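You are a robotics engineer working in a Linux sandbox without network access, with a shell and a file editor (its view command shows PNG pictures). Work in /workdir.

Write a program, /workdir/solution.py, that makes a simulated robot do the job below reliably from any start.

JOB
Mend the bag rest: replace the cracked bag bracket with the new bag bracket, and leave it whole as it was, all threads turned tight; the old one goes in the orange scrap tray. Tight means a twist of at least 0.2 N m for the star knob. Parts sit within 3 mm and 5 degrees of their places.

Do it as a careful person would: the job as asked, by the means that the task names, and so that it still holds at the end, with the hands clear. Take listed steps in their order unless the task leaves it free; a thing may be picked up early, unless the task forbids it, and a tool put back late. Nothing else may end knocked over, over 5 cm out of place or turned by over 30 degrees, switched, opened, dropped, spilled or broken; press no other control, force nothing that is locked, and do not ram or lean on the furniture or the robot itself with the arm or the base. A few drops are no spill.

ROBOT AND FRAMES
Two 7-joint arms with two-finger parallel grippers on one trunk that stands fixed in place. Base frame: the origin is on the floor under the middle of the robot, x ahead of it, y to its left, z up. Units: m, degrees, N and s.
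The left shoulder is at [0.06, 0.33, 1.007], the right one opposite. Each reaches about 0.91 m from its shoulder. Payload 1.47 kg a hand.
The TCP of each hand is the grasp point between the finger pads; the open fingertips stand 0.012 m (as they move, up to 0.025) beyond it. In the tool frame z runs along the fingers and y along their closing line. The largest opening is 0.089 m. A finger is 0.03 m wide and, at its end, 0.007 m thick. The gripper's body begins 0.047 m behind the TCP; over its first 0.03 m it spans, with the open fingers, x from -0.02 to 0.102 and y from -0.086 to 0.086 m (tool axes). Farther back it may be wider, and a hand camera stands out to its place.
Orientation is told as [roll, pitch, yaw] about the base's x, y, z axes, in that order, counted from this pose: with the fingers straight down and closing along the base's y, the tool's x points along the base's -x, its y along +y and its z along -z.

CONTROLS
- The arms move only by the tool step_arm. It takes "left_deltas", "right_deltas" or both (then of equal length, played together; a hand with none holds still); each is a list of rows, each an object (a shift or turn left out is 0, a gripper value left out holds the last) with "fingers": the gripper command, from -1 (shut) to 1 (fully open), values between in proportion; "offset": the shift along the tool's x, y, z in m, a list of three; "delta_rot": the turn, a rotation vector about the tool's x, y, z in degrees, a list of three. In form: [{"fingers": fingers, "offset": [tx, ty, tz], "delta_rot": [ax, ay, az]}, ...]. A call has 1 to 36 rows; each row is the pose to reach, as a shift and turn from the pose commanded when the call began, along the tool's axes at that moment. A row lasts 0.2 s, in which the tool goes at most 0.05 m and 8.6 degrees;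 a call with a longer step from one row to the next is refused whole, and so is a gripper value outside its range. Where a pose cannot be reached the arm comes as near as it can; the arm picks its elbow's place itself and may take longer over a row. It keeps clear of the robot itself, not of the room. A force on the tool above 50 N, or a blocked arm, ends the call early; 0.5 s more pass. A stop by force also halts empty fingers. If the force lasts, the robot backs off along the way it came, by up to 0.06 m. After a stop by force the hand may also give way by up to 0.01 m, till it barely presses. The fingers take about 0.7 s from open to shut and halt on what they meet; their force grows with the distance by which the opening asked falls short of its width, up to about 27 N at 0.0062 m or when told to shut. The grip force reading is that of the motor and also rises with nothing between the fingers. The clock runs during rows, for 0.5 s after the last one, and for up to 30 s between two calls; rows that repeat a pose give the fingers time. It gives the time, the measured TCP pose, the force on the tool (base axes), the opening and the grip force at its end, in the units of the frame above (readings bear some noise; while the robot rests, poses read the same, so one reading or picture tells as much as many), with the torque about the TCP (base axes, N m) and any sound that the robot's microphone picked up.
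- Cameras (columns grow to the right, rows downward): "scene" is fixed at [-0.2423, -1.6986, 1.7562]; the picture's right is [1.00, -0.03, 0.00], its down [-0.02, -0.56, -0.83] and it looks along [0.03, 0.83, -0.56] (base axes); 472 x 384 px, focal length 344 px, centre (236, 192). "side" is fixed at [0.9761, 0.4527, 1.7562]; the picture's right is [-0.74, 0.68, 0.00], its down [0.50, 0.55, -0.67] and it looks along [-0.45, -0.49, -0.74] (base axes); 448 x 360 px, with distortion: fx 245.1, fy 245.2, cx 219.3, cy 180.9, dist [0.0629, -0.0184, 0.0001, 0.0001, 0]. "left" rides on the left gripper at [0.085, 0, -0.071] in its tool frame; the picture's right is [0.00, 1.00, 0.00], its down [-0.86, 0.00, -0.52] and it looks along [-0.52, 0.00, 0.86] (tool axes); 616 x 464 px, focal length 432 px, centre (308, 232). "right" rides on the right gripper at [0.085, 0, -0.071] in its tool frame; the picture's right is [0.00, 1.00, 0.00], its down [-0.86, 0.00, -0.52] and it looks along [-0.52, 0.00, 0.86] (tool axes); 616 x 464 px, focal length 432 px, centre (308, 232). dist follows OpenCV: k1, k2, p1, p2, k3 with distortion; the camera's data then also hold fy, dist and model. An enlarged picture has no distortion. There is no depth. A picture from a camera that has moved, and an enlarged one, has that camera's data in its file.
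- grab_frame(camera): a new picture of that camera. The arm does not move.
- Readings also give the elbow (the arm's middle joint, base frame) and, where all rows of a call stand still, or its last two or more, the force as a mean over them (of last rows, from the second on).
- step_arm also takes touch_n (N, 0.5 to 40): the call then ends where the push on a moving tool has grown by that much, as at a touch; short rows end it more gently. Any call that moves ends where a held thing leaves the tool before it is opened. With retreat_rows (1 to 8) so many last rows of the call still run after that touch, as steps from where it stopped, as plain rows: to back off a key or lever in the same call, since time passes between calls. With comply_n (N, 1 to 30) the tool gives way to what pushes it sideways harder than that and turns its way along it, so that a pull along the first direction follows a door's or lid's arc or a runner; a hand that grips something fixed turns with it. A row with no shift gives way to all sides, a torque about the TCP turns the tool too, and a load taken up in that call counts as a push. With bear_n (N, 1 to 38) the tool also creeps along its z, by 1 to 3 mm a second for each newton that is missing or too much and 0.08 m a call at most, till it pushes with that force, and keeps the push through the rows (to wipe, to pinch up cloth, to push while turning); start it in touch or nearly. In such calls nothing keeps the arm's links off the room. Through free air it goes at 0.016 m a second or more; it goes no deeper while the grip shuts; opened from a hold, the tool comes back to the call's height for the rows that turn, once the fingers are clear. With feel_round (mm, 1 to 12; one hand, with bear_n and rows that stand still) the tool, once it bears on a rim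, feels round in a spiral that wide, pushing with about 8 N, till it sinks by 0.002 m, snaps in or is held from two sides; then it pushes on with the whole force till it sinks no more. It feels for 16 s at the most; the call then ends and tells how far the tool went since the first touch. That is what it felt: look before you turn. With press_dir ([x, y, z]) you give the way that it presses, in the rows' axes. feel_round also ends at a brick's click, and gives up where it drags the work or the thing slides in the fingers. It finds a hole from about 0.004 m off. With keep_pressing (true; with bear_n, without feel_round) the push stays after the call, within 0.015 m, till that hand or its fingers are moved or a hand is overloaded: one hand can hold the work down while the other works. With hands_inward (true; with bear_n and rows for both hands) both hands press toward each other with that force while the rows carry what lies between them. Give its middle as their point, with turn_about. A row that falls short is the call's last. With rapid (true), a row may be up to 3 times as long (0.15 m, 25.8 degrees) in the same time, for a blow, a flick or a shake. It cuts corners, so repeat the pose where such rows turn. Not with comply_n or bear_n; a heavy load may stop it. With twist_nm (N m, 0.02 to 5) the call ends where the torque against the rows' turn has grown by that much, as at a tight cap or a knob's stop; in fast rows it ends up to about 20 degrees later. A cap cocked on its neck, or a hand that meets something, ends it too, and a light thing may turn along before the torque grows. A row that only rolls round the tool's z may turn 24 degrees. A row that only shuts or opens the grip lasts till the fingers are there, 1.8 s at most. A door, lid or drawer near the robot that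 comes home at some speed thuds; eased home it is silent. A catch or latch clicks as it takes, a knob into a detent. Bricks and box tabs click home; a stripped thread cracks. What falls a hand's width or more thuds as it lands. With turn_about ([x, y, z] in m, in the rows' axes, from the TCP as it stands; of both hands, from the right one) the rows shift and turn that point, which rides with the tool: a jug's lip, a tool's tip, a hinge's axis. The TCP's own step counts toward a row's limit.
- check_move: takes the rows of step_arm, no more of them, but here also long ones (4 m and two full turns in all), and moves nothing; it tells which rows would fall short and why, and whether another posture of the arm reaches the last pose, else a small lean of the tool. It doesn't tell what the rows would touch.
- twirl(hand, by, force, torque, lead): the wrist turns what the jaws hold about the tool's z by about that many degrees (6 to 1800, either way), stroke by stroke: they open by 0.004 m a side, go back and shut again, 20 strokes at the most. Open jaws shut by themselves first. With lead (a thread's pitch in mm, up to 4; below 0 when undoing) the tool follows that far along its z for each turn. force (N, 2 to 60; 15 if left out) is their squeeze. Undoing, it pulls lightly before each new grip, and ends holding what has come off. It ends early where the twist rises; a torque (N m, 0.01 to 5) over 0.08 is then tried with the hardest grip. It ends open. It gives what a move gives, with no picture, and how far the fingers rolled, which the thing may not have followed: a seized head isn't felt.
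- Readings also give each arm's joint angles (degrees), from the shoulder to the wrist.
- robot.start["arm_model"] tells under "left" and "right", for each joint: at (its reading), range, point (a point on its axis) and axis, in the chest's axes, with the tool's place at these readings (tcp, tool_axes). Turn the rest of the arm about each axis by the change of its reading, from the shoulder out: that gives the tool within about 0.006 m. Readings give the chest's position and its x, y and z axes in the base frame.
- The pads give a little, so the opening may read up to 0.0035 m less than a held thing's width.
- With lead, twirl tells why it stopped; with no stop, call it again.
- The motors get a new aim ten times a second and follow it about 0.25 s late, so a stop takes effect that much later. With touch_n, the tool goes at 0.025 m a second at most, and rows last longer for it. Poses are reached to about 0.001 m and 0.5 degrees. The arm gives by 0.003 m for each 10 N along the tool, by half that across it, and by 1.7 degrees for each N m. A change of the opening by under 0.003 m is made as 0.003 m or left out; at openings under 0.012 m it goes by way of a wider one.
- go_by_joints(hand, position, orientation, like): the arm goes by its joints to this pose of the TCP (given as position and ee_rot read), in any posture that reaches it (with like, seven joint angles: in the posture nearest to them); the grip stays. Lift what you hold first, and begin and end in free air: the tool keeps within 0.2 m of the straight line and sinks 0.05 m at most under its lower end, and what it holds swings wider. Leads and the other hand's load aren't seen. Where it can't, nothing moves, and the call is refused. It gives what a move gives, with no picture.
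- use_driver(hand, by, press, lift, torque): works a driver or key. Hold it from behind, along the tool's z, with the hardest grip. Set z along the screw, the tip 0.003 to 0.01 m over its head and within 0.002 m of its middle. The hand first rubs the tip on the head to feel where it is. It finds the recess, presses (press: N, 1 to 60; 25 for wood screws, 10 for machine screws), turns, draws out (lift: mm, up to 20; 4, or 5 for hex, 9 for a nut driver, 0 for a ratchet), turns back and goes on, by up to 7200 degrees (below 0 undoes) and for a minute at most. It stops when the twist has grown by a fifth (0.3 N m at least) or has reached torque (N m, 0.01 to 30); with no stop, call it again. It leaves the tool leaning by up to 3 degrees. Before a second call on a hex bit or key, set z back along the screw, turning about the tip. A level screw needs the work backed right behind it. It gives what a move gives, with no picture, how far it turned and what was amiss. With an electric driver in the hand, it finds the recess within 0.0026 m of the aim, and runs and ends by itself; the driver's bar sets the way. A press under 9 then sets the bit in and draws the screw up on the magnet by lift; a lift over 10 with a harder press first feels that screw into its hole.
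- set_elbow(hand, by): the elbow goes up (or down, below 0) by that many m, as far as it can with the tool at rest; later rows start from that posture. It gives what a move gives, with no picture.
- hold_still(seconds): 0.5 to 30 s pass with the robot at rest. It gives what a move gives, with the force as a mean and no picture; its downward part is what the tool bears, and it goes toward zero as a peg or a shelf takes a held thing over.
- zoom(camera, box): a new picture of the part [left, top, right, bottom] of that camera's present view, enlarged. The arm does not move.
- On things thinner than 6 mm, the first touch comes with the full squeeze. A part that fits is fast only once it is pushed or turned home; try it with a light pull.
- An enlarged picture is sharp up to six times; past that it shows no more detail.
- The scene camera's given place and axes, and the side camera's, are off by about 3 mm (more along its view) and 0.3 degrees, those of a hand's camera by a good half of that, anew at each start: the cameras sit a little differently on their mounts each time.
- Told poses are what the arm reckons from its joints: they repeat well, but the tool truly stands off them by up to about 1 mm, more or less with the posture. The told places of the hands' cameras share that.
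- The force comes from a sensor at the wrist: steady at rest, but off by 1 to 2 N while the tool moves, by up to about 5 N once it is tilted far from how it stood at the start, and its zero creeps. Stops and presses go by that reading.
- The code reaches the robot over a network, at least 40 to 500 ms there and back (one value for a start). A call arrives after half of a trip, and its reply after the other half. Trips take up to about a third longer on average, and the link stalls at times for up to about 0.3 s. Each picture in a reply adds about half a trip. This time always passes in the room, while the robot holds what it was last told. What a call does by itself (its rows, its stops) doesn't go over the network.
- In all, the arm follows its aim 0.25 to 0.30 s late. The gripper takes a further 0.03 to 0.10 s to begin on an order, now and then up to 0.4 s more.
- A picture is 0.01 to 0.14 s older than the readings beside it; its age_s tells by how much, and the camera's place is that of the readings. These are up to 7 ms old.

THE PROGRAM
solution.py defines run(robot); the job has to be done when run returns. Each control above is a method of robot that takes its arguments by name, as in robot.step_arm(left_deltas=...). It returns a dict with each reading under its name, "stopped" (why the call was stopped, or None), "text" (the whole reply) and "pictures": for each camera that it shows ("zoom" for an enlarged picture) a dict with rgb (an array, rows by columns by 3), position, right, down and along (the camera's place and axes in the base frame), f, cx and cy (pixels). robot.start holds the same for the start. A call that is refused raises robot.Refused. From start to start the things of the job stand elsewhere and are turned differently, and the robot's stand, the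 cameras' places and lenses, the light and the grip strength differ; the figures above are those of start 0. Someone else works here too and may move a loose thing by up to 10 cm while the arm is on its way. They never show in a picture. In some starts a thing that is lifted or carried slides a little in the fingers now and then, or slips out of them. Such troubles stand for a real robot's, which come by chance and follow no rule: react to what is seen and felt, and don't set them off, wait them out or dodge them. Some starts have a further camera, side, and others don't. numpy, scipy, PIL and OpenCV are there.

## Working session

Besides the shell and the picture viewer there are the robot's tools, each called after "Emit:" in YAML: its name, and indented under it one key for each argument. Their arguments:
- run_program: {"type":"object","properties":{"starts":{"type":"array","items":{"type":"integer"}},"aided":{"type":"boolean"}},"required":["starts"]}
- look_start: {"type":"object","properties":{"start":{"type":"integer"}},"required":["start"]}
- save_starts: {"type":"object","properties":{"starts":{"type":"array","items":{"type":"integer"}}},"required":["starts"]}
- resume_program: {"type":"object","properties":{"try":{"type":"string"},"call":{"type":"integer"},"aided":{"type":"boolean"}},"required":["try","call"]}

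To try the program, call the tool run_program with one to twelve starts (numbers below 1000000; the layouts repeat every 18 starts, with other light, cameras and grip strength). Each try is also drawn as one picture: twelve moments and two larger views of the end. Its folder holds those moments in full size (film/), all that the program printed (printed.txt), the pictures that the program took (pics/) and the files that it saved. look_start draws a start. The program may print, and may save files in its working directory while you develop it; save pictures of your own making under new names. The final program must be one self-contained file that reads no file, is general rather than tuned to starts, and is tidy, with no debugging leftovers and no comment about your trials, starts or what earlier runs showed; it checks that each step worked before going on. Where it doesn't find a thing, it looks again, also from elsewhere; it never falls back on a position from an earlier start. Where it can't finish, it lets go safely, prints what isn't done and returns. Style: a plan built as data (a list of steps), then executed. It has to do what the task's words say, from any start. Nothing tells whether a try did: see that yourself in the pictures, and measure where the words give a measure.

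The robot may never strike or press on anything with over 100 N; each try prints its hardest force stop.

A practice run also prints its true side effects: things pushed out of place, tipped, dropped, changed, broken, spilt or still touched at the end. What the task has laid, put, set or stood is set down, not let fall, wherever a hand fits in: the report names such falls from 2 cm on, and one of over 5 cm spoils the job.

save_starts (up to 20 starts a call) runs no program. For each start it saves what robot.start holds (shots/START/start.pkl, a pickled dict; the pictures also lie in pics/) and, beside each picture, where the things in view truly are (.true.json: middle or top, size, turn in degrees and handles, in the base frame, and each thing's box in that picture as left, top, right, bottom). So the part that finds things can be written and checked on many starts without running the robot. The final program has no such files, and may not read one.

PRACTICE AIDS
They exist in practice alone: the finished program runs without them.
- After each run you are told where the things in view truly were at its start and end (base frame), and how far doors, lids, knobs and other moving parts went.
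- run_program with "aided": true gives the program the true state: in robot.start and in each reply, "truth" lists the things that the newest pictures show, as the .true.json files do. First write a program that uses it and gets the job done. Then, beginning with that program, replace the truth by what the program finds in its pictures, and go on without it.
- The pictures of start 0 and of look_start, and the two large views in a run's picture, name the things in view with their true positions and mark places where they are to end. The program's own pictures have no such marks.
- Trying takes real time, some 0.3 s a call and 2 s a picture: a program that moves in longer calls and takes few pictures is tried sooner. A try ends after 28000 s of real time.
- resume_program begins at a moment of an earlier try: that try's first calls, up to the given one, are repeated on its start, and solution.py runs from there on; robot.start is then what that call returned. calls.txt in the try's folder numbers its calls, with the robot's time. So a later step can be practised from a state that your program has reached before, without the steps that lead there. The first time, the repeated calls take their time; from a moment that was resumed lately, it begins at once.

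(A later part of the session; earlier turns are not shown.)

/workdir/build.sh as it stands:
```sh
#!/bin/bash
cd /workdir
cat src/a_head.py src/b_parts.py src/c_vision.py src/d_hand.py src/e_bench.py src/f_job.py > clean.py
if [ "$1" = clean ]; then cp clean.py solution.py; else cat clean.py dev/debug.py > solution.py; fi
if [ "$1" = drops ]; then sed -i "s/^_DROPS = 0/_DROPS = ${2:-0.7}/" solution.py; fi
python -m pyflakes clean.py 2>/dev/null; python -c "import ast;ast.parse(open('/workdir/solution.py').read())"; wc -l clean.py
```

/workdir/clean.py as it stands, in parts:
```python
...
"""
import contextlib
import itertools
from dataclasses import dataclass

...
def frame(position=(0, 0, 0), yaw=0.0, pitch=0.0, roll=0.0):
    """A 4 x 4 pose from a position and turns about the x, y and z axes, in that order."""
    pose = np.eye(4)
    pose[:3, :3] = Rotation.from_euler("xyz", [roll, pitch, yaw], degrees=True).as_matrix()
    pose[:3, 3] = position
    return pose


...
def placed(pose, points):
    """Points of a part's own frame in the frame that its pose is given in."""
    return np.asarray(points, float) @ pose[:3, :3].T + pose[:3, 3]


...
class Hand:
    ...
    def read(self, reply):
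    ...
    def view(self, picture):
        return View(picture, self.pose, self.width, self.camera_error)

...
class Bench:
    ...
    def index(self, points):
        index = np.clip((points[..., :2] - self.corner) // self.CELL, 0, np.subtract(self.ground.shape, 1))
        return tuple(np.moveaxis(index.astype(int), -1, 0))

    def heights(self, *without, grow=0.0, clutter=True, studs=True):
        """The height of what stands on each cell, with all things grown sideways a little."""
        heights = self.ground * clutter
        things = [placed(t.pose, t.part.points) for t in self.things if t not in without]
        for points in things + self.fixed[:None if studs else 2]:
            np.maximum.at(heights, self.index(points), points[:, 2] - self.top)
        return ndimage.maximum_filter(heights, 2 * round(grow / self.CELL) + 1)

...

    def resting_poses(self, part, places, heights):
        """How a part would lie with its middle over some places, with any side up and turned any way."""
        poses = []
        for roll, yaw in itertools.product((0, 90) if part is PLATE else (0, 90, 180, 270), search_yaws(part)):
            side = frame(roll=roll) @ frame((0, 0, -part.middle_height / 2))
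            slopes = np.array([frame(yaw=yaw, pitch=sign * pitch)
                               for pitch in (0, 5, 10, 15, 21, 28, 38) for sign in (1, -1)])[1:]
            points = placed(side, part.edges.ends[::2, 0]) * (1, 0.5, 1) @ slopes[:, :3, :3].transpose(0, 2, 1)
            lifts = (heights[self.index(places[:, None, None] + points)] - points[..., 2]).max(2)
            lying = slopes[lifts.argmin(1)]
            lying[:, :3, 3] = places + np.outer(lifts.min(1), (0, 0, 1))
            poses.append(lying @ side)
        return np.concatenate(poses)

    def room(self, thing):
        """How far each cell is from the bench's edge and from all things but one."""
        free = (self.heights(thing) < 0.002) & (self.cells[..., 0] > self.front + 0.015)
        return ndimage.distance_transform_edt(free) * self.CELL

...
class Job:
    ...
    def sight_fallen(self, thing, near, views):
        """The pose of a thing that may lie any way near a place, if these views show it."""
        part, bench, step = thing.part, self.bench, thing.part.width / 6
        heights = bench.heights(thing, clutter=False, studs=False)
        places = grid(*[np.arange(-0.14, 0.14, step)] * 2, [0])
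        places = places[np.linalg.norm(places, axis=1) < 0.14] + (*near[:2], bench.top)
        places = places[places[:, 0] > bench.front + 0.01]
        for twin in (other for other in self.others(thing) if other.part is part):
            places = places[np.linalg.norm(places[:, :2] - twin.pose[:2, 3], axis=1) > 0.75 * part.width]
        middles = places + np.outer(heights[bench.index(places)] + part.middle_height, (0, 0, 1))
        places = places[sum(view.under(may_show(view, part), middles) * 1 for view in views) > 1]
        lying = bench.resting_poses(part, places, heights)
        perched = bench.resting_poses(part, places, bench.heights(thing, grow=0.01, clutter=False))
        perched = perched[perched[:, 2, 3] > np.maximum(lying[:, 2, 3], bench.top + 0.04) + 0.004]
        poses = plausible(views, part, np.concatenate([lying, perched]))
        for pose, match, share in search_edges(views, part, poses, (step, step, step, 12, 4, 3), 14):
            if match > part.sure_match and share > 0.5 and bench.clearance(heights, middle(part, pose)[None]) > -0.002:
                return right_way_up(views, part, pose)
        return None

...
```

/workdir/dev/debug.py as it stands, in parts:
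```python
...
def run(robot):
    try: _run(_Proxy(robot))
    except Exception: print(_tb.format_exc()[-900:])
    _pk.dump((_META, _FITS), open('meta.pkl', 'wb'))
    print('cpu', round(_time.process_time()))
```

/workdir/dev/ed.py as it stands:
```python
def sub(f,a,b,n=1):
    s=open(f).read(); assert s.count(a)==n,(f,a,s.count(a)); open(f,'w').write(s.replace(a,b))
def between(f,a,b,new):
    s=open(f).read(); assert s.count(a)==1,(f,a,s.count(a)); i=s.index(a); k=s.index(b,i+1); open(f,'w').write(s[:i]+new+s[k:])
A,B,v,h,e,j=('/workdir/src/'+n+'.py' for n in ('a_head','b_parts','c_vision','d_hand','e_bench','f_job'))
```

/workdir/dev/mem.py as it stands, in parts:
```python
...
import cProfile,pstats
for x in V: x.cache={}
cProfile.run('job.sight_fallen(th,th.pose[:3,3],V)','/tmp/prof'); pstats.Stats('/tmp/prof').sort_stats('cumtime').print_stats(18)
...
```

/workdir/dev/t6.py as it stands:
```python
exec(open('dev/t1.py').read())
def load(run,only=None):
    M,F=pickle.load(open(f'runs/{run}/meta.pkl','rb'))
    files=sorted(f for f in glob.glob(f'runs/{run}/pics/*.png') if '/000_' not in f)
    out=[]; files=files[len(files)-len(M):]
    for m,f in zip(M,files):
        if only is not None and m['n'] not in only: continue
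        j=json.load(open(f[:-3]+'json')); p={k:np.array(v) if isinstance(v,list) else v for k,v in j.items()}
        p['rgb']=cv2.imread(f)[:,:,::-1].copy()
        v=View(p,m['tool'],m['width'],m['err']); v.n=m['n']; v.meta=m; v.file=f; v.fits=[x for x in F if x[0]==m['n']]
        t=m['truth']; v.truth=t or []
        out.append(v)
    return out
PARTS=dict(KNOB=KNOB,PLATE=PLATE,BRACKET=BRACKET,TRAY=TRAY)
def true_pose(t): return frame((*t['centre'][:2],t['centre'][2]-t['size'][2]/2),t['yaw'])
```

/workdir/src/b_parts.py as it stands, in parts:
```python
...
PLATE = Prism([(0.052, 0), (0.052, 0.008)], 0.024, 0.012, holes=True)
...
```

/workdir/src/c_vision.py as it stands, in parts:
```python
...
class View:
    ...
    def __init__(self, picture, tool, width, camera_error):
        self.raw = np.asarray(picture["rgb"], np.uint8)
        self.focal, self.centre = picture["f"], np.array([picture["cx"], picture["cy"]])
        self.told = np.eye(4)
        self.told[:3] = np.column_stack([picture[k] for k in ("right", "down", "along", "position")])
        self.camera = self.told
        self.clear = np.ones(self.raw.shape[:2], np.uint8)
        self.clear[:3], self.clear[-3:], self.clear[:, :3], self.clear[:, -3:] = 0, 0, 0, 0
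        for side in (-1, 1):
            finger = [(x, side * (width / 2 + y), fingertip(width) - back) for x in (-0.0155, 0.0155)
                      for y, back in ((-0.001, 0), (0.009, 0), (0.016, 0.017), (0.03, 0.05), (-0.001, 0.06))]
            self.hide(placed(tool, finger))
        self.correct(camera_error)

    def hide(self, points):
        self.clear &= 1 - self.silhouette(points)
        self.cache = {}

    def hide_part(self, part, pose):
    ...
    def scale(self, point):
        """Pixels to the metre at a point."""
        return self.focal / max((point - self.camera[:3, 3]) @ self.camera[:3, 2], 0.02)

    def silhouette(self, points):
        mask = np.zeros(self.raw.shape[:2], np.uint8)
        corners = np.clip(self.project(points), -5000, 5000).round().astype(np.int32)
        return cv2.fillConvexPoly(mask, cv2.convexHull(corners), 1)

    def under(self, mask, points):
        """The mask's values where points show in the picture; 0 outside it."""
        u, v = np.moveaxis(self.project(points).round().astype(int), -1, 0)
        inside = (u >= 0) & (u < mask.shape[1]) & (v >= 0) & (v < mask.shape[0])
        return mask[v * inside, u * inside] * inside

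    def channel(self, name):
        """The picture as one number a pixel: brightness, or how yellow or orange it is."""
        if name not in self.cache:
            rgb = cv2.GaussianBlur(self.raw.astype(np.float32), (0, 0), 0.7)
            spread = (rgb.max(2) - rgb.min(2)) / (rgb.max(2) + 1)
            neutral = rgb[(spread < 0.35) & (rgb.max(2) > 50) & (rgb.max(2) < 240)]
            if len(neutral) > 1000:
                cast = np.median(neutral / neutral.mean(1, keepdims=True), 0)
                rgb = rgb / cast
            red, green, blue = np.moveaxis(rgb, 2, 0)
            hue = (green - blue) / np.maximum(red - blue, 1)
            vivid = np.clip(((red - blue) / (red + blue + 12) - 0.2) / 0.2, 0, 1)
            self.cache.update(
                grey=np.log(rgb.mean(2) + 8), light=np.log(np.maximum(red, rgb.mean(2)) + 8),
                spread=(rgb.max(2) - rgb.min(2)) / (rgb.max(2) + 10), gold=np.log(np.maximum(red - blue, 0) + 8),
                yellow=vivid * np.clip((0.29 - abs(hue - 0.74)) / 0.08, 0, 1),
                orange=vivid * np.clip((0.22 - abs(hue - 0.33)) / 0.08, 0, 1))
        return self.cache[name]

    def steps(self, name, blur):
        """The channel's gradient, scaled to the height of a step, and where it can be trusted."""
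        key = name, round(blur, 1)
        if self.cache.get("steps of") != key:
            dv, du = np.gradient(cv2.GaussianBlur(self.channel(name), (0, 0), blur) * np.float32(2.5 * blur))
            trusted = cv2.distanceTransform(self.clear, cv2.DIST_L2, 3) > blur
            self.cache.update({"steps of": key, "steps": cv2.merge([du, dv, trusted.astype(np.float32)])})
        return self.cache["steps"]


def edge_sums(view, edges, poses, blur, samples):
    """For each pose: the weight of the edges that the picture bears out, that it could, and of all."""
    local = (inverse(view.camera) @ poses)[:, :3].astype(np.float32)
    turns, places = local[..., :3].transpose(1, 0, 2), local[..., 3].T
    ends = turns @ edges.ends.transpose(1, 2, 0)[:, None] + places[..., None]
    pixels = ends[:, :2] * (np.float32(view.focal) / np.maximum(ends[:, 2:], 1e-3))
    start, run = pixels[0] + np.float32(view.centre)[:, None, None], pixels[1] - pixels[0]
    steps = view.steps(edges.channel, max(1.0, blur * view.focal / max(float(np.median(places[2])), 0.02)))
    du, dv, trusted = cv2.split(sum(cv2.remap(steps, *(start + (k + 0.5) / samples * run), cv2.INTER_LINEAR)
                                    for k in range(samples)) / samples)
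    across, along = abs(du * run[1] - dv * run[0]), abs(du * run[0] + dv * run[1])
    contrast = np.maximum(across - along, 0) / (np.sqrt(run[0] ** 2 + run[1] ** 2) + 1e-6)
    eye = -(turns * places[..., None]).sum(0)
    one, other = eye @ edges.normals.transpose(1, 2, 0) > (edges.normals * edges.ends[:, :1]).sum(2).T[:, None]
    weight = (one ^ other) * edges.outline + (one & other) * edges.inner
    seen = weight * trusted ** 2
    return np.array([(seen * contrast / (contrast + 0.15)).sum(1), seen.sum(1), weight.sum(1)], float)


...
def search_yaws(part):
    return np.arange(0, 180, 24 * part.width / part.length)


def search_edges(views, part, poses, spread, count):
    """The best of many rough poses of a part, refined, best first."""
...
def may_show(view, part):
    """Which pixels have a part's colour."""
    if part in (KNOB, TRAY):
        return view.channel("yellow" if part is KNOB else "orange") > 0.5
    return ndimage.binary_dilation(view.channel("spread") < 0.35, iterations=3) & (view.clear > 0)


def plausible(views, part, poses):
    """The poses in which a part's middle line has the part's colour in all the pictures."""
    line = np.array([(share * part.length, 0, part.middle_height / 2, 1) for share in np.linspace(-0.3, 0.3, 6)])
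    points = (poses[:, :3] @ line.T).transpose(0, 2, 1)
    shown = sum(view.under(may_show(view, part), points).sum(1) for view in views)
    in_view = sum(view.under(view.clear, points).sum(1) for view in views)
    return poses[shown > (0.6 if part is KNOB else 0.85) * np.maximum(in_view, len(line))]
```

```bash
cd /workdir && python - <<'E'
exec(open('dev/ed.py').read())
between(v,'''    def steps(self, name, blur):''','''def edge_sums(''','''    @functools.lru_cache(maxsize=24)
    def steps(self, name, blur):
        """The channel's gradient, scaled to the height of a step, and where it can be trusted."""
        dv, du = np.gradient(cv2.GaussianBlur(self.channel(name), (0, 0), blur) * np.float32(2.5 * blur))
        trusted = cv2.distanceTransform(self.clear, cv2.DIST_L2, 3) > blur
        return cv2.merge([du, dv, np.float32(trusted)])


''')
sub(v,'''    steps = view.steps(edges.channel, max(1.0, blur * view.focal / max(float(np.median(places[2])), 0.02)))
''','''    octaves = np.log2(max(1.0, blur * view.scale(poses[:, :3, 3].mean(0))))
    steps = view.steps(edges.channel, 2 ** (round(4 * octaves) / 4))
''')
sub(v,'''        self.clear &= 1 - self.silhouette(points)
        self.cache = {}
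''','''        self.clear &= 1 - self.silhouette(points)
        self.steps.cache_clear()
''')
sub(v,'''        self.camera = self.told
        self.clear =''','''        self.camera, self.channels = self.told, {}
        self.clear =''')
sub(v,'if name not in self.cache:','if not self.channels:')
sub(v,'self.cache.update(\n','self.channels.update(\n')
sub(v,'return self.cache[name]','return self.channels[name]')
sub(A,'import contextlib\n','import contextlib\nimport functools\n')
between(v,'def plausible(','\n\n# ---' if False else '    return poses[shown >','''def plausible(views, masks, part, poses):
    """The poses in which a part's middle line lies on the masks of its colour in all the pictures."""
    line = np.array([(share * part.length, 0, part.middle_height / 2, 1) for share in np.linspace(-0.3, 0.3, 6)])
    points = (poses[:, :3] @ line.T).transpose(0, 2, 1)
    shown = sum(view.under(mask, points).sum(1) for view, mask in zip(views, masks))
    in_view = sum(view.under(view.clear, points).sum(1) for view in views)
''')
between(e,'    def resting_poses(','    def room(','''    def resting_poses(self, part, places, heights):
        """For each side up and each turn: how a part would lie with its middle over some places."""
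        cells = np.ravel_multi_index(self.index(places), heights.shape)
        for roll, yaw in itertools.product((0, 90) if part is PLATE else (0, 90, 180, 270), search_yaws(part)):
            side = frame(roll=roll) @ frame((0, 0, -part.middle_height / 2))
            slopes = np.array([frame(yaw=yaw, pitch=sign * pitch)
                               for pitch in (0, 5, 10, 15, 21, 28, 38) for sign in (1, -1)])[1:]
            points = placed(side, part.edges.ends[::2, 0]) * (1, 0.5, 1) @ slopes[:, :3, :3].transpose(0, 2, 1)
            offsets = np.round(points[..., :2] / self.CELL).astype(int) @ (heights.shape[1], 1)
            lifts = np.array([(heights.take(offset[:, None] + cells, mode="clip") - z[:, None]).max(0)
                              for offset, z in zip(offsets, points[..., 2])])
            lying = slopes[lifts.argmin(0)]
            lying[:, :3, 3] = places + np.outer(lifts.min(0), (0, 0, 1))
            yield lying @ side

''')
between(j,'''        middles = places + np.outer(heights[bench.index(places)]''','''        for pose, match, share in search_edges(views, part, poses, (step, step, step, 12''','''        middles = places + np.outer(heights[bench.index(places)] + part.middle_height, (0, 0, 1))
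        masks, poses = [may_show(view, part) for view in views], []
        places = places[sum(view.under(mask, middles) * 1 for view, mask in zip(views, masks)) > 1]
        for lying, perched in zip(*(bench.resting_poses(part, places, ground)
                                    for ground in (heights, bench.heights(thing, grow=0.01, clutter=False)))):
            perched = perched[perched[:, 2, 3] > np.maximum(lying[:, 2, 3], bench.top + 0.04) + 0.004]
            poses.append(np.float32(plausible(views, masks, part, np.concatenate([lying, perched]))))
        poses = np.concatenate(poses)
''')
E
./build.sh clean; sed -i 's/^for x in V: x.cache={}/View.steps.cache_clear()/' dev/mem.py
OMP_NUM_THREADS=1 timeout 500 python dev/mem.py | cut -c1-150
```

```text
1548 clean.py
rss before 107
      286788 ['(0.8175,-0.1429,0.7383 y86.5 t0.8) m0.65 s0.78', '(0.8175,-0.1430,0.7383 y86.5 t0.8) m0.65 s0.78']
(0.8175,-0.1429,0.7383 y86.5 t0.8) 7.970546144 278
      286788 ['(0.8175,-0.1429,0.7383 y86.5 t0.8) m0.65 s0.78', '(0.8175,-0.1430,0.7383 y86.5 t0.8) m0.65 s0.78']
Sat Dec 26 21:04:16 2026    /tmp/prof

         444762 function calls (441122 primitive calls) in 8.748 seconds

   Ordered by: cumulative time
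   List reduced from 213 to 18 due to restriction <18>

   ncalls  tottime  percall  cumtime  percall filename:lineno(function)
        1    0.000    0.000    8.748    8.748 {built-in method builtins.exec}
        1    0.000    0.000    8.748    8.748 <string>:1(<module>)
        1    0.011    0.011    8.748    8.748 <string>:942(sight_fallen)
4903/1263    0.146    0.000    7.420    0.006 {built-in method builtins.sum}
        1    0.000    0.000    6.903    6.903 <string>:18(search_edges)
        1    0.103    0.103    6.903    6.903 <string>:427(search_edges)
      910    0.009    0.000    6.794    0.007 <string>:395(edge_match)
     4550    0.015    0.000    6.773    0.001 <string>:397(<genexpr>)
     3640    2.032    0.001    6.758    0.002 <string>:375(edge_sums)
    12656    0.185    0.000    3.666    0.000 <string>:384(<genexpr>)
     9016    3.482    0.000    3.482    0.000 {remap}
       16    0.056    0.003    2.427    0.152 <string>:406(fit_edges)
      354    0.420    0.001    0.879    0.002 <string>:787(resting_poses)
      176    0.031    0.000    0.671    0.004 <string>:555(plausible)
     1412    0.208    0.000    0.586    0.000 <string>:342(under)
    29811    0.503    0.000    0.503    0.000 {method 'reduce' of 'numpy.ufunc' objects}
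    19608    0.011    0.000    0.352    0.000 {method 'sum' of 'numpy.ndarray' objects}
     1412    0.346    0.000    0.346    0.000 <string>:323(project)


114 80 121
```

```bash
cd /workdir && (for r in 025_start54 025_start55 025_start57 025_start60 025_start62 026_start22 026_start47; do echo == $r; OMP_NUM_THREADS=1 timeout 550 python dev/hunt.py $r | grep -v '^     '; done > /tmp/h1.txt 2>&1 &) ; for r in 025_start63 025_start67 025_start68 026_start55 026_start70 027_start81 027_start82 027_start84; do echo == $r; OMP_NUM_THREADS=1 timeout 500 python dev/hunt.py $r | grep -v '^     '; done > /tmp/h2.txt 2>&1; sleep 20; cat /tmp/h1.txt /tmp/h2.txt | cut -c1-210 | sed 's/ way.*//'
```

```text
== 025_start54
0 108 clamp plate (0.6809,0.0241,0.7961 y89.9 t1.0) was (0.6809,0.0241,0.7961 y89.9 t0.7) truth [([0.68, 0.025, 0.802], -90, 0)] 6s
1 155 new bracket (0.6755,-0.1791,0.7384 y12.4 t0.5) was (0.6756,-0.1793,0.7384 y12.4 t0.5) truth [([0.675, -0.178, 0.765], 13, 0)] 9s
2 263 second knob (0.5507,-0.1330,0.7389 y120.5 t3.1) was (0.5507,-0.1331,0.7388 y120.5 t3.0) truth [([0.551, -0.131, 0.749], -95, 0), ([0.68, -0.009, 0.815], -108, 0)] 2s
== 025_start55
0 91 clamp plate (0.8175,-0.1132,0.7405 y77.7 t2.9) was (0.8174,-0.1133,0.7405 y77.7 t2.8) truth [([0.818, -0.113, 0.744], -102, 180)] 7s
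1 119 cracked bracket None was None truth [([0.702, 0.002, 0.767], -147, 179)] 5s
2 164 cracked bracket None was None truth [([0.702, 0.002, 0.767], -147, 179)] 6s
3 208 cracked bracket None was None truth [([0.702, 0.002, 0.767], -147, 179)] 6s
4 253 cracked bracket None was None truth [([0.702, 0.002, 0.767], -147, 179)] 5s
== 025_start57
0 71 first knob (0.6481,-0.0254,0.7469 y141.8 t2.8) was (0.6483,-0.0248,0.7464 y96.7 t1.4) truth [([0.68, 0.009, 0.815], -90, 0), ([0.647, -0.026, 0.757], -67, 0)] 2s
1 158 cracked bracket (0.6797,-0.0049,0.8191 y83.7 t0.3) was (0.6798,-0.0053,0.8348 y83.9 t179.8) truth [([0.679, -0.007, 0.845], -96, 0)] 10s
== 025_start60
0 96 second knob (0.6794,0.0078,0.8142 y48.9 t24.1) was (0.6794,0.0078,0.8141 y48.9 t24.2) truth [([0.683, 0.007, 0.824], -67, 28), ([0.603, 0.096, 0.749], -132, 0)] 2s
1 145 cracked bracket (0.7361,0.1825,0.7565 y-179.7 t12.3) was None truth [([0.728, 0.183, 0.783], 0, 12)] 7s
2 189 cracked bracket (0.7363,0.1825,0.7566 y-179.7 t12.4) was None truth [([0.728, 0.183, 0.783], 0, 12)] 7s
3 232 cracked bracket (0.7362,0.1825,0.7568 y0.3 t12.5) was None truth [([0.728, 0.183, 0.783], 0, 12)] 6s
4 276 cracked bracket (0.7363,0.1826,0.7565 y-179.7 t12.4) was None truth [([0.728, 0.183, 0.783], 0, 12)] 6s
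== 025_start62
0 92 clamp plate (0.5954,-0.0769,0.7509 y118.7 t75.2) was (0.5955,-0.0769,0.7508 y118.7 t75.1) truth [([0.596, -0.076, 0.752], -61, 90)] 5s
1 117 clamp plate (0.5798,-0.0226,0.7387 y59.0 t1.7) was (0.5798,-0.0227,0.7387 y59.0 t1.8) truth [([0.579, -0.023, 0.744], -121, 0)] 4s
2 143 cracked bracket None was None truth [([0.394, 0.159, 0.018], 112, 90)] 7s
3 188 cracked bracket None was None truth [([0.394, 0.159, 0.018], 112, 90)] 7s
4 232 cracked bracket None was None truth [([0.394, 0.159, 0.018], 112, 90)] 7s
5 276 cracked bracket None was None truth [([0.394, 0.159, 0.018], 112, 90)] 8s
== 026_start22
== 025_start63
0 55 first knob (0.6717,-0.1813,0.7515 y101.9 t91.2) was (0.6720,-0.1805,0.7508 y102.5 t93.3) truth [([0.73, -0.091, 0.815], -90, 0), ([0.664, -0.182, 0.753], 104, 90)] 2s
1 78 first knob (0.6718,-0.1806,0.7505 y101.8 t88.9) was (0.6718,-0.1805,0.7507 y102.7 t89.0) truth [([0.73, -0.091, 0.815], -90, 0), ([0.664, -0.182, 0.753], 104, 90)] 2s
2 102 first knob (0.6714,-0.1806,0.7509 y99.9 t86.9) was (0.6715,-0.1815,0.7514 y99.8 t86.8) truth [([0.73, -0.091, 0.815], -90, 0), ([0.664, -0.182, 0.753], 104, 90)] 2s
3 127 first knob (0.6718,-0.1806,0.7508 y100.6 t88.5) was (0.6715,-0.1814,0.7521 y100.4 t87.7) truth [([0.73, -0.091, 0.815], -90, 0), ([0.664, -0.182, 0.753], 104, 90)] 2s
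== 025_start67
0 230 second knob (0.5826,-0.1402,0.7395 y24.0 t2.4) was (0.5826,-0.1402,0.7395 y23.9 t2.4) truth [([0.581, -0.14, 0.749], -102, 0), ([0.68, -0.109, 0.815], -93, 0)] 2s
== 025_start68
0 82 second knob (0.6434,-0.0682,0.7480 y167.1 t2.5) was (0.6434,-0.0682,0.7480 y167.1 t2.5) truth [([0.643, -0.07, 0.757], -84, 0), ([0.582, -0.101, 0.749], -126, 0)] 2s
1 100 second knob (0.6464,-0.0652,0.7481 y48.0 t1.7) was (0.6464,-0.0652,0.7482 y47.7 t1.6) truth [([0.647, -0.066, 0.757], -69, 0), ([0.582, -0.101, 0.749], -126, 0)] 2s
2 120 second knob (0.6493,-0.0567,0.7488 y93.8 t7.0) was (0.6485,-0.0580,0.7487 y169.4 t3.3) truth [([0.648, -0.058, 0.757], -87, 0), ([0.582, -0.101, 0.749], -126, 0)] 2s
3 149 clamp plate (0.6798,-0.1242,0.7972 y88.7 t1.5) was (0.6798,-0.1242,0.7972 y88.7 t1.6) truth [([0.68, -0.125, 0.802], -91, 0)] 8s
4 193 cracked bracket (0.7225,0.0462,0.7454 y169.5 t0.9) was None truth [([0.724, 0.047, 0.769], 170, 0)] 7s
5 215 cracked bracket (0.7220,0.0429,0.7455 y169.1 t0.9) was None truth [([0.723, 0.043, 0.769], 169, 0)] 7s
6 234 cracked bracket (0.7237,0.0426,0.7456 y169.2 t1.0) was None truth [([0.725, 0.043, 0.769], 169, 0)] 7s
7 253 cracked bracket (0.7244,0.0419,0.7458 y169.2 t1.1) was None truth [([0.726, 0.042, 0.769], 170, 0)] 7s
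== 026_start55
0 146 clamp plate (0.6460,-0.2215,0.7412 y118.3 t6.3) was (0.6460,-0.2215,0.7412 y118.3 t6.1) truth [([0.646, -0.22, 0.744], -62, 0)] 6s
== 026_start70
0 160 clamp plate (0.6576,-0.2487,0.7400 y62.2 t5.5) was (0.6576,-0.2487,0.7399 y62.2 t5.5) truth [([0.658, -0.248, 0.744], -118, 0)] 6s
== 027_start81
0 123 cracked bracket (0.7338,0.0895,0.7411 y174.1 t0.7) was (0.7338,0.0895,0.7411 y174.1 t0.7) truth [([0.735, 0.089, 0.769], 174, 0)] 7s
== 027_start82
0 163 cracked bracket (0.5215,0.3228,0.7387 y22.5 t0.4) was (0.5215,0.3228,0.7387 y22.5 t0.4) truth [([0.521, 0.323, 0.765], -157, 0)] 6s
== 027_start84
0 157 cracked bracket None was None truth [([-0.205, 0.426, 0.018], -41, 90)] 6s
1 200 cracked bracket None was None truth [([-0.205, 0.426, 0.018], -41, 90)] 5s
2 243 cracked bracket None was None truth [([-0.205, 0.426, 0.018], -41, 90)] 6s
3 286 cracked bracket None was None truth [([-0.205, 0.426, 0.018], -41, 90)] 6s
4 330 cracked bracket None was None truth [([-0.205, 0.426, 0.018], -41, 90)] 5s
```

```bash
cd /workdir && tail -8 /tmp/h1.txt | cut -c1-200; ls runs/029_start110/pics/*.png | tail -22; cat mont.py; awk 'NR>150 && NR<225' runs/029_start110/calls.txt | tr '\n' ';'
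```

```text
1 117 clamp plate (0.5798,-0.0226,0.7387 y59.0 t1.7) was (0.5798,-0.0227,0.7387 y59.0 t1.8) truth [([0.579, -0.023, 0.744], -121, 0)] 4s way [0. 0. 0.]
2 143 cracked bracket None was None truth [([0.394, 0.159, 0.018], 112, 90)] 7s way 
3 188 cracked bracket None was None truth [([0.394, 0.159, 0.018], 112, 90)] 7s way 
4 232 cracked bracket None was None truth [([0.394, 0.159, 0.018], 112, 90)] 7s way 
5 276 cracked bracket None was None truth [([0.394, 0.159, 0.018], 112, 90)] 8s way 
== 026_start22
0 107 clamp plate (0.6820,-0.0749,0.7969 y89.9 t0.0) was (0.6820,-0.0749,0.7969 y90.0 t0.1) truth [([0.681, -0.075, 0.802], -90, 0)] 7s way [0. 0. 0.]
== 026_start47
runs/029_start110/pics/043_left.png
runs/029_start110/pics/085_right.png
runs/029_start110/pics/118_right.png
runs/029_start110/pics/126_right.png
runs/029_start110/pics/132_right.png
runs/029_start110/pics/149_left.png
runs/029_start110/pics/150_left.png
runs/029_start110/pics/157_left.png
runs/029_start110/pics/163_right.png
runs/029_start110/pics/175_right.png
runs/029_start110/pics/181_right.png
runs/029_start110/pics/183_right.png
runs/029_start110/pics/193_right.png
runs/029_start110/pics/201_right.png
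runs/029_start110/pics/203_right.png
runs/029_start110/pics/211_right.png
runs/029_start110/pics/220_right.png
runs/029_start110/pics/229_right.png
runs/029_start110/pics/231_right.png
runs/029_start110/pics/239_right.png
runs/029_start110/pics/279_right.png
runs/029_start110/pics/289_right.png
import sys,cv2,numpy as np
def mont(files,cols,out,w=616,h=464):
    ims=[]
    for f in files:
        im=cv2.imread(f)
        if im is None: im=np.zeros((h,w,3),np.uint8)
        s=min(w/im.shape[1],h/im.shape[0]); im=cv2.resize(im,None,fx=s,fy=s,interpolation=cv2.INTER_AREA if s<1 else cv2.INTER_CUBIC)
        c=np.zeros((h,w,3),np.uint8); c[:im.shape[0],:im.shape[1]]=im[:h,:w]
        cv2.putText(c,'/'.join(f.split('/')[-3:]).replace('pics/',''),(4,14),0,0.5,(0,255,255),1)
        ims.append(c)
    while len(ims)%cols: ims.append(np.zeros((h,w,3),np.uint8))
    cv2.imwrite(out,np.vstack([np.hstack(ims[i:i+cols]) for i in range(0,len(ims),cols)]))
if __name__=='__main__':
    out,cols,w,h=sys.argv[1],int(sys.argv[2]),int(sys.argv[3]),int(sys.argv[4])
    mont(sys.argv[5:],cols,out,w,h)
151 411.9 s step_arm;152 413.2 s step_arm;153 415.0 s step_arm;154 416.8 s step_arm;155 418.9 s step_arm;156 422.6 s step_arm;157 423.2 s grab_frame;158 425.3 s step_arm;159 426.8 s step_arm;160 430.8 s step_arm;161 432.8 s hold_still;162 434.4 s step_arm;163 436.7 s step_arm;164 437.3 s grab_frame;165 441.8 s step_arm;166 442.3 s grab_frame;167 445.7 s step_arm;168 447.0 s step_arm;169 449.2 s step_arm;170 451.0 s step_arm;171 452.8 s step_arm;172 456.2 s step_arm;173 457.2 s grab_frame;174 459.1 s step_arm;175 460.4 s step_arm;176 461.7 s step_arm;177 464.3 s step_arm;178 466.0 s hold_still;179 469.5 s step_arm;180 471.1 s hold_still;181 473.4 s step_arm;182 474.0 s grab_frame;183 476.0 s hold_still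;184 477.7 s hold_still;185 480.9 s step_arm;186 485.2 s step_arm;187 486.8 s hold_still;188 488.4 s step_arm;189 490.6 s step_arm;190 491.2 s grab_frame;191 494.4 s step_arm;192 495.0 s grab_frame;193 498.6 s step_arm;194 499.9 s step_arm;195 502.1 s step_arm;196 503.9 s step_arm;197 505.9 s step_arm;198 509.4 s step_arm;199 510.5 s grab_frame;200 512.4 s step_arm;201 514.4 s step_arm;202 516.0 s hold_still;203 519.8 s step_arm;204 521.4 s hold_still;205 523.0 s step_arm;206 525.3 s step_arm;207 531.5 s step_arm;208 532.8 s step_arm;209 534.9 s step_arm;210 539.7 s step_arm;211 544.4 s step_arm;212 548.9 s step_arm;213 553.4 s step_arm;214 558.1 s step_arm;215 562.7 s step_arm;216 567.2 s step_arm;217 571.6 s step_arm;218 576.8 s step_arm;219 581.3 s step_arm;220 585.9 s step_arm;221 590.2 s step_arm;222 594.7 s step_arm;223 599.1 s step_arm;224 600.6 s step_arm;
```

```bash
cd /workdir && p=runs/029_start110/pics; python mont.py /tmp/m.png 3 500 376 $p/193_right.png $p/201_right.png $p/203_right.png $p/211_right.png $p/220_right.png $p/229_right.png $p/231_right.png $p/239_right.png $p/289_right.png; for n in 201 203 211 220 229 231 239; do cat $p/${n}_right.json | cut -c1-130; echo; done
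```

```text
{"position": [0.6794, 0.0085, 0.9708], "right": [1.0, 0.0051, 0.0053], "down": [0.0016, -0.8576, 0.5142], "along": [0.0072, -0.514

{"position": [0.6573, -0.029, 0.8938], "right": [0.5287, -0.8488, 0.002], "down": [-0.7264, -0.4514, 0.5182], "along": [-0.439, -0

{"position": [0.7551, -0.0684, 0.9271], "right": [0.4928, -0.8701, 0.0013], "down": [-0.7449, -0.4211, 0.5176], "along": [-0.4498,

{"position": [0.7542, -0.0676, 0.9266], "right": [0.4922, -0.8704, -0.0056], "down": [-0.7444, -0.4244, 0.5155], "along": [-0.4511

{"position": [0.6575, -0.0303, 0.9104], "right": [0.5006, -0.8657, 0.0036], "down": [-0.7399, -0.4257, 0.5209], "along": [-0.4494,

{"position": [0.6585, -0.0327, 0.8946], "right": [0.4852, -0.8744, -0.0038], "down": [-0.7478, -0.4171, 0.5166], "along": [-0.4533

{"position": [0.7553, -0.067, 0.9283], "right": [0.5015, -0.8652, 0.0021], "down": [-0.7391, -0.4271, 0.5208], "along": [-0.4497, 
```

View /tmp/m.png

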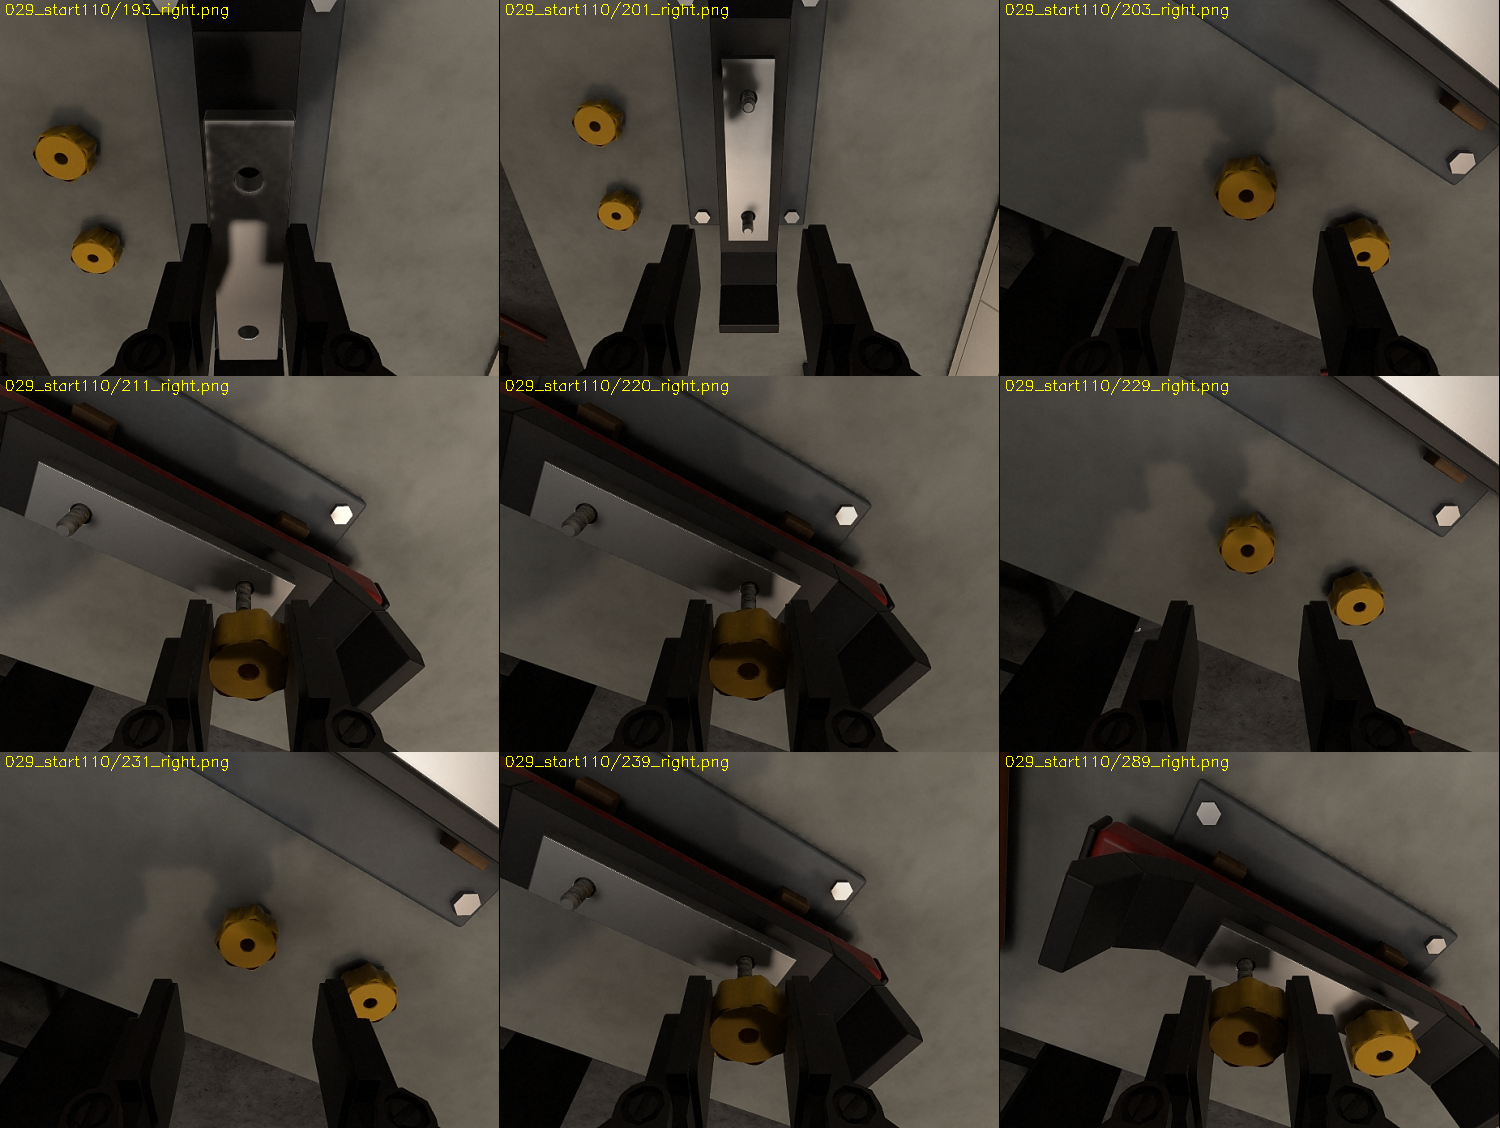

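```bash
cd /workdir && sed -i "s/^    print('cpu', round(_time.process_time()))/    import resource; print('cpu', round(_time.process_time()), 'rss', resource.getrusage(0).ru_maxrss >> 10)/" dev/debug.py && ./build.sh && mkdir -p dev/src_030 && cp src/*.py dev/src_030/ && (timeout 2400 sh -c 'while true; do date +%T; free -m | sed -n 2p; sleep 30; done' > /tmp/mem.log 2>&1 &)
```

```text
1548 clean.py
```

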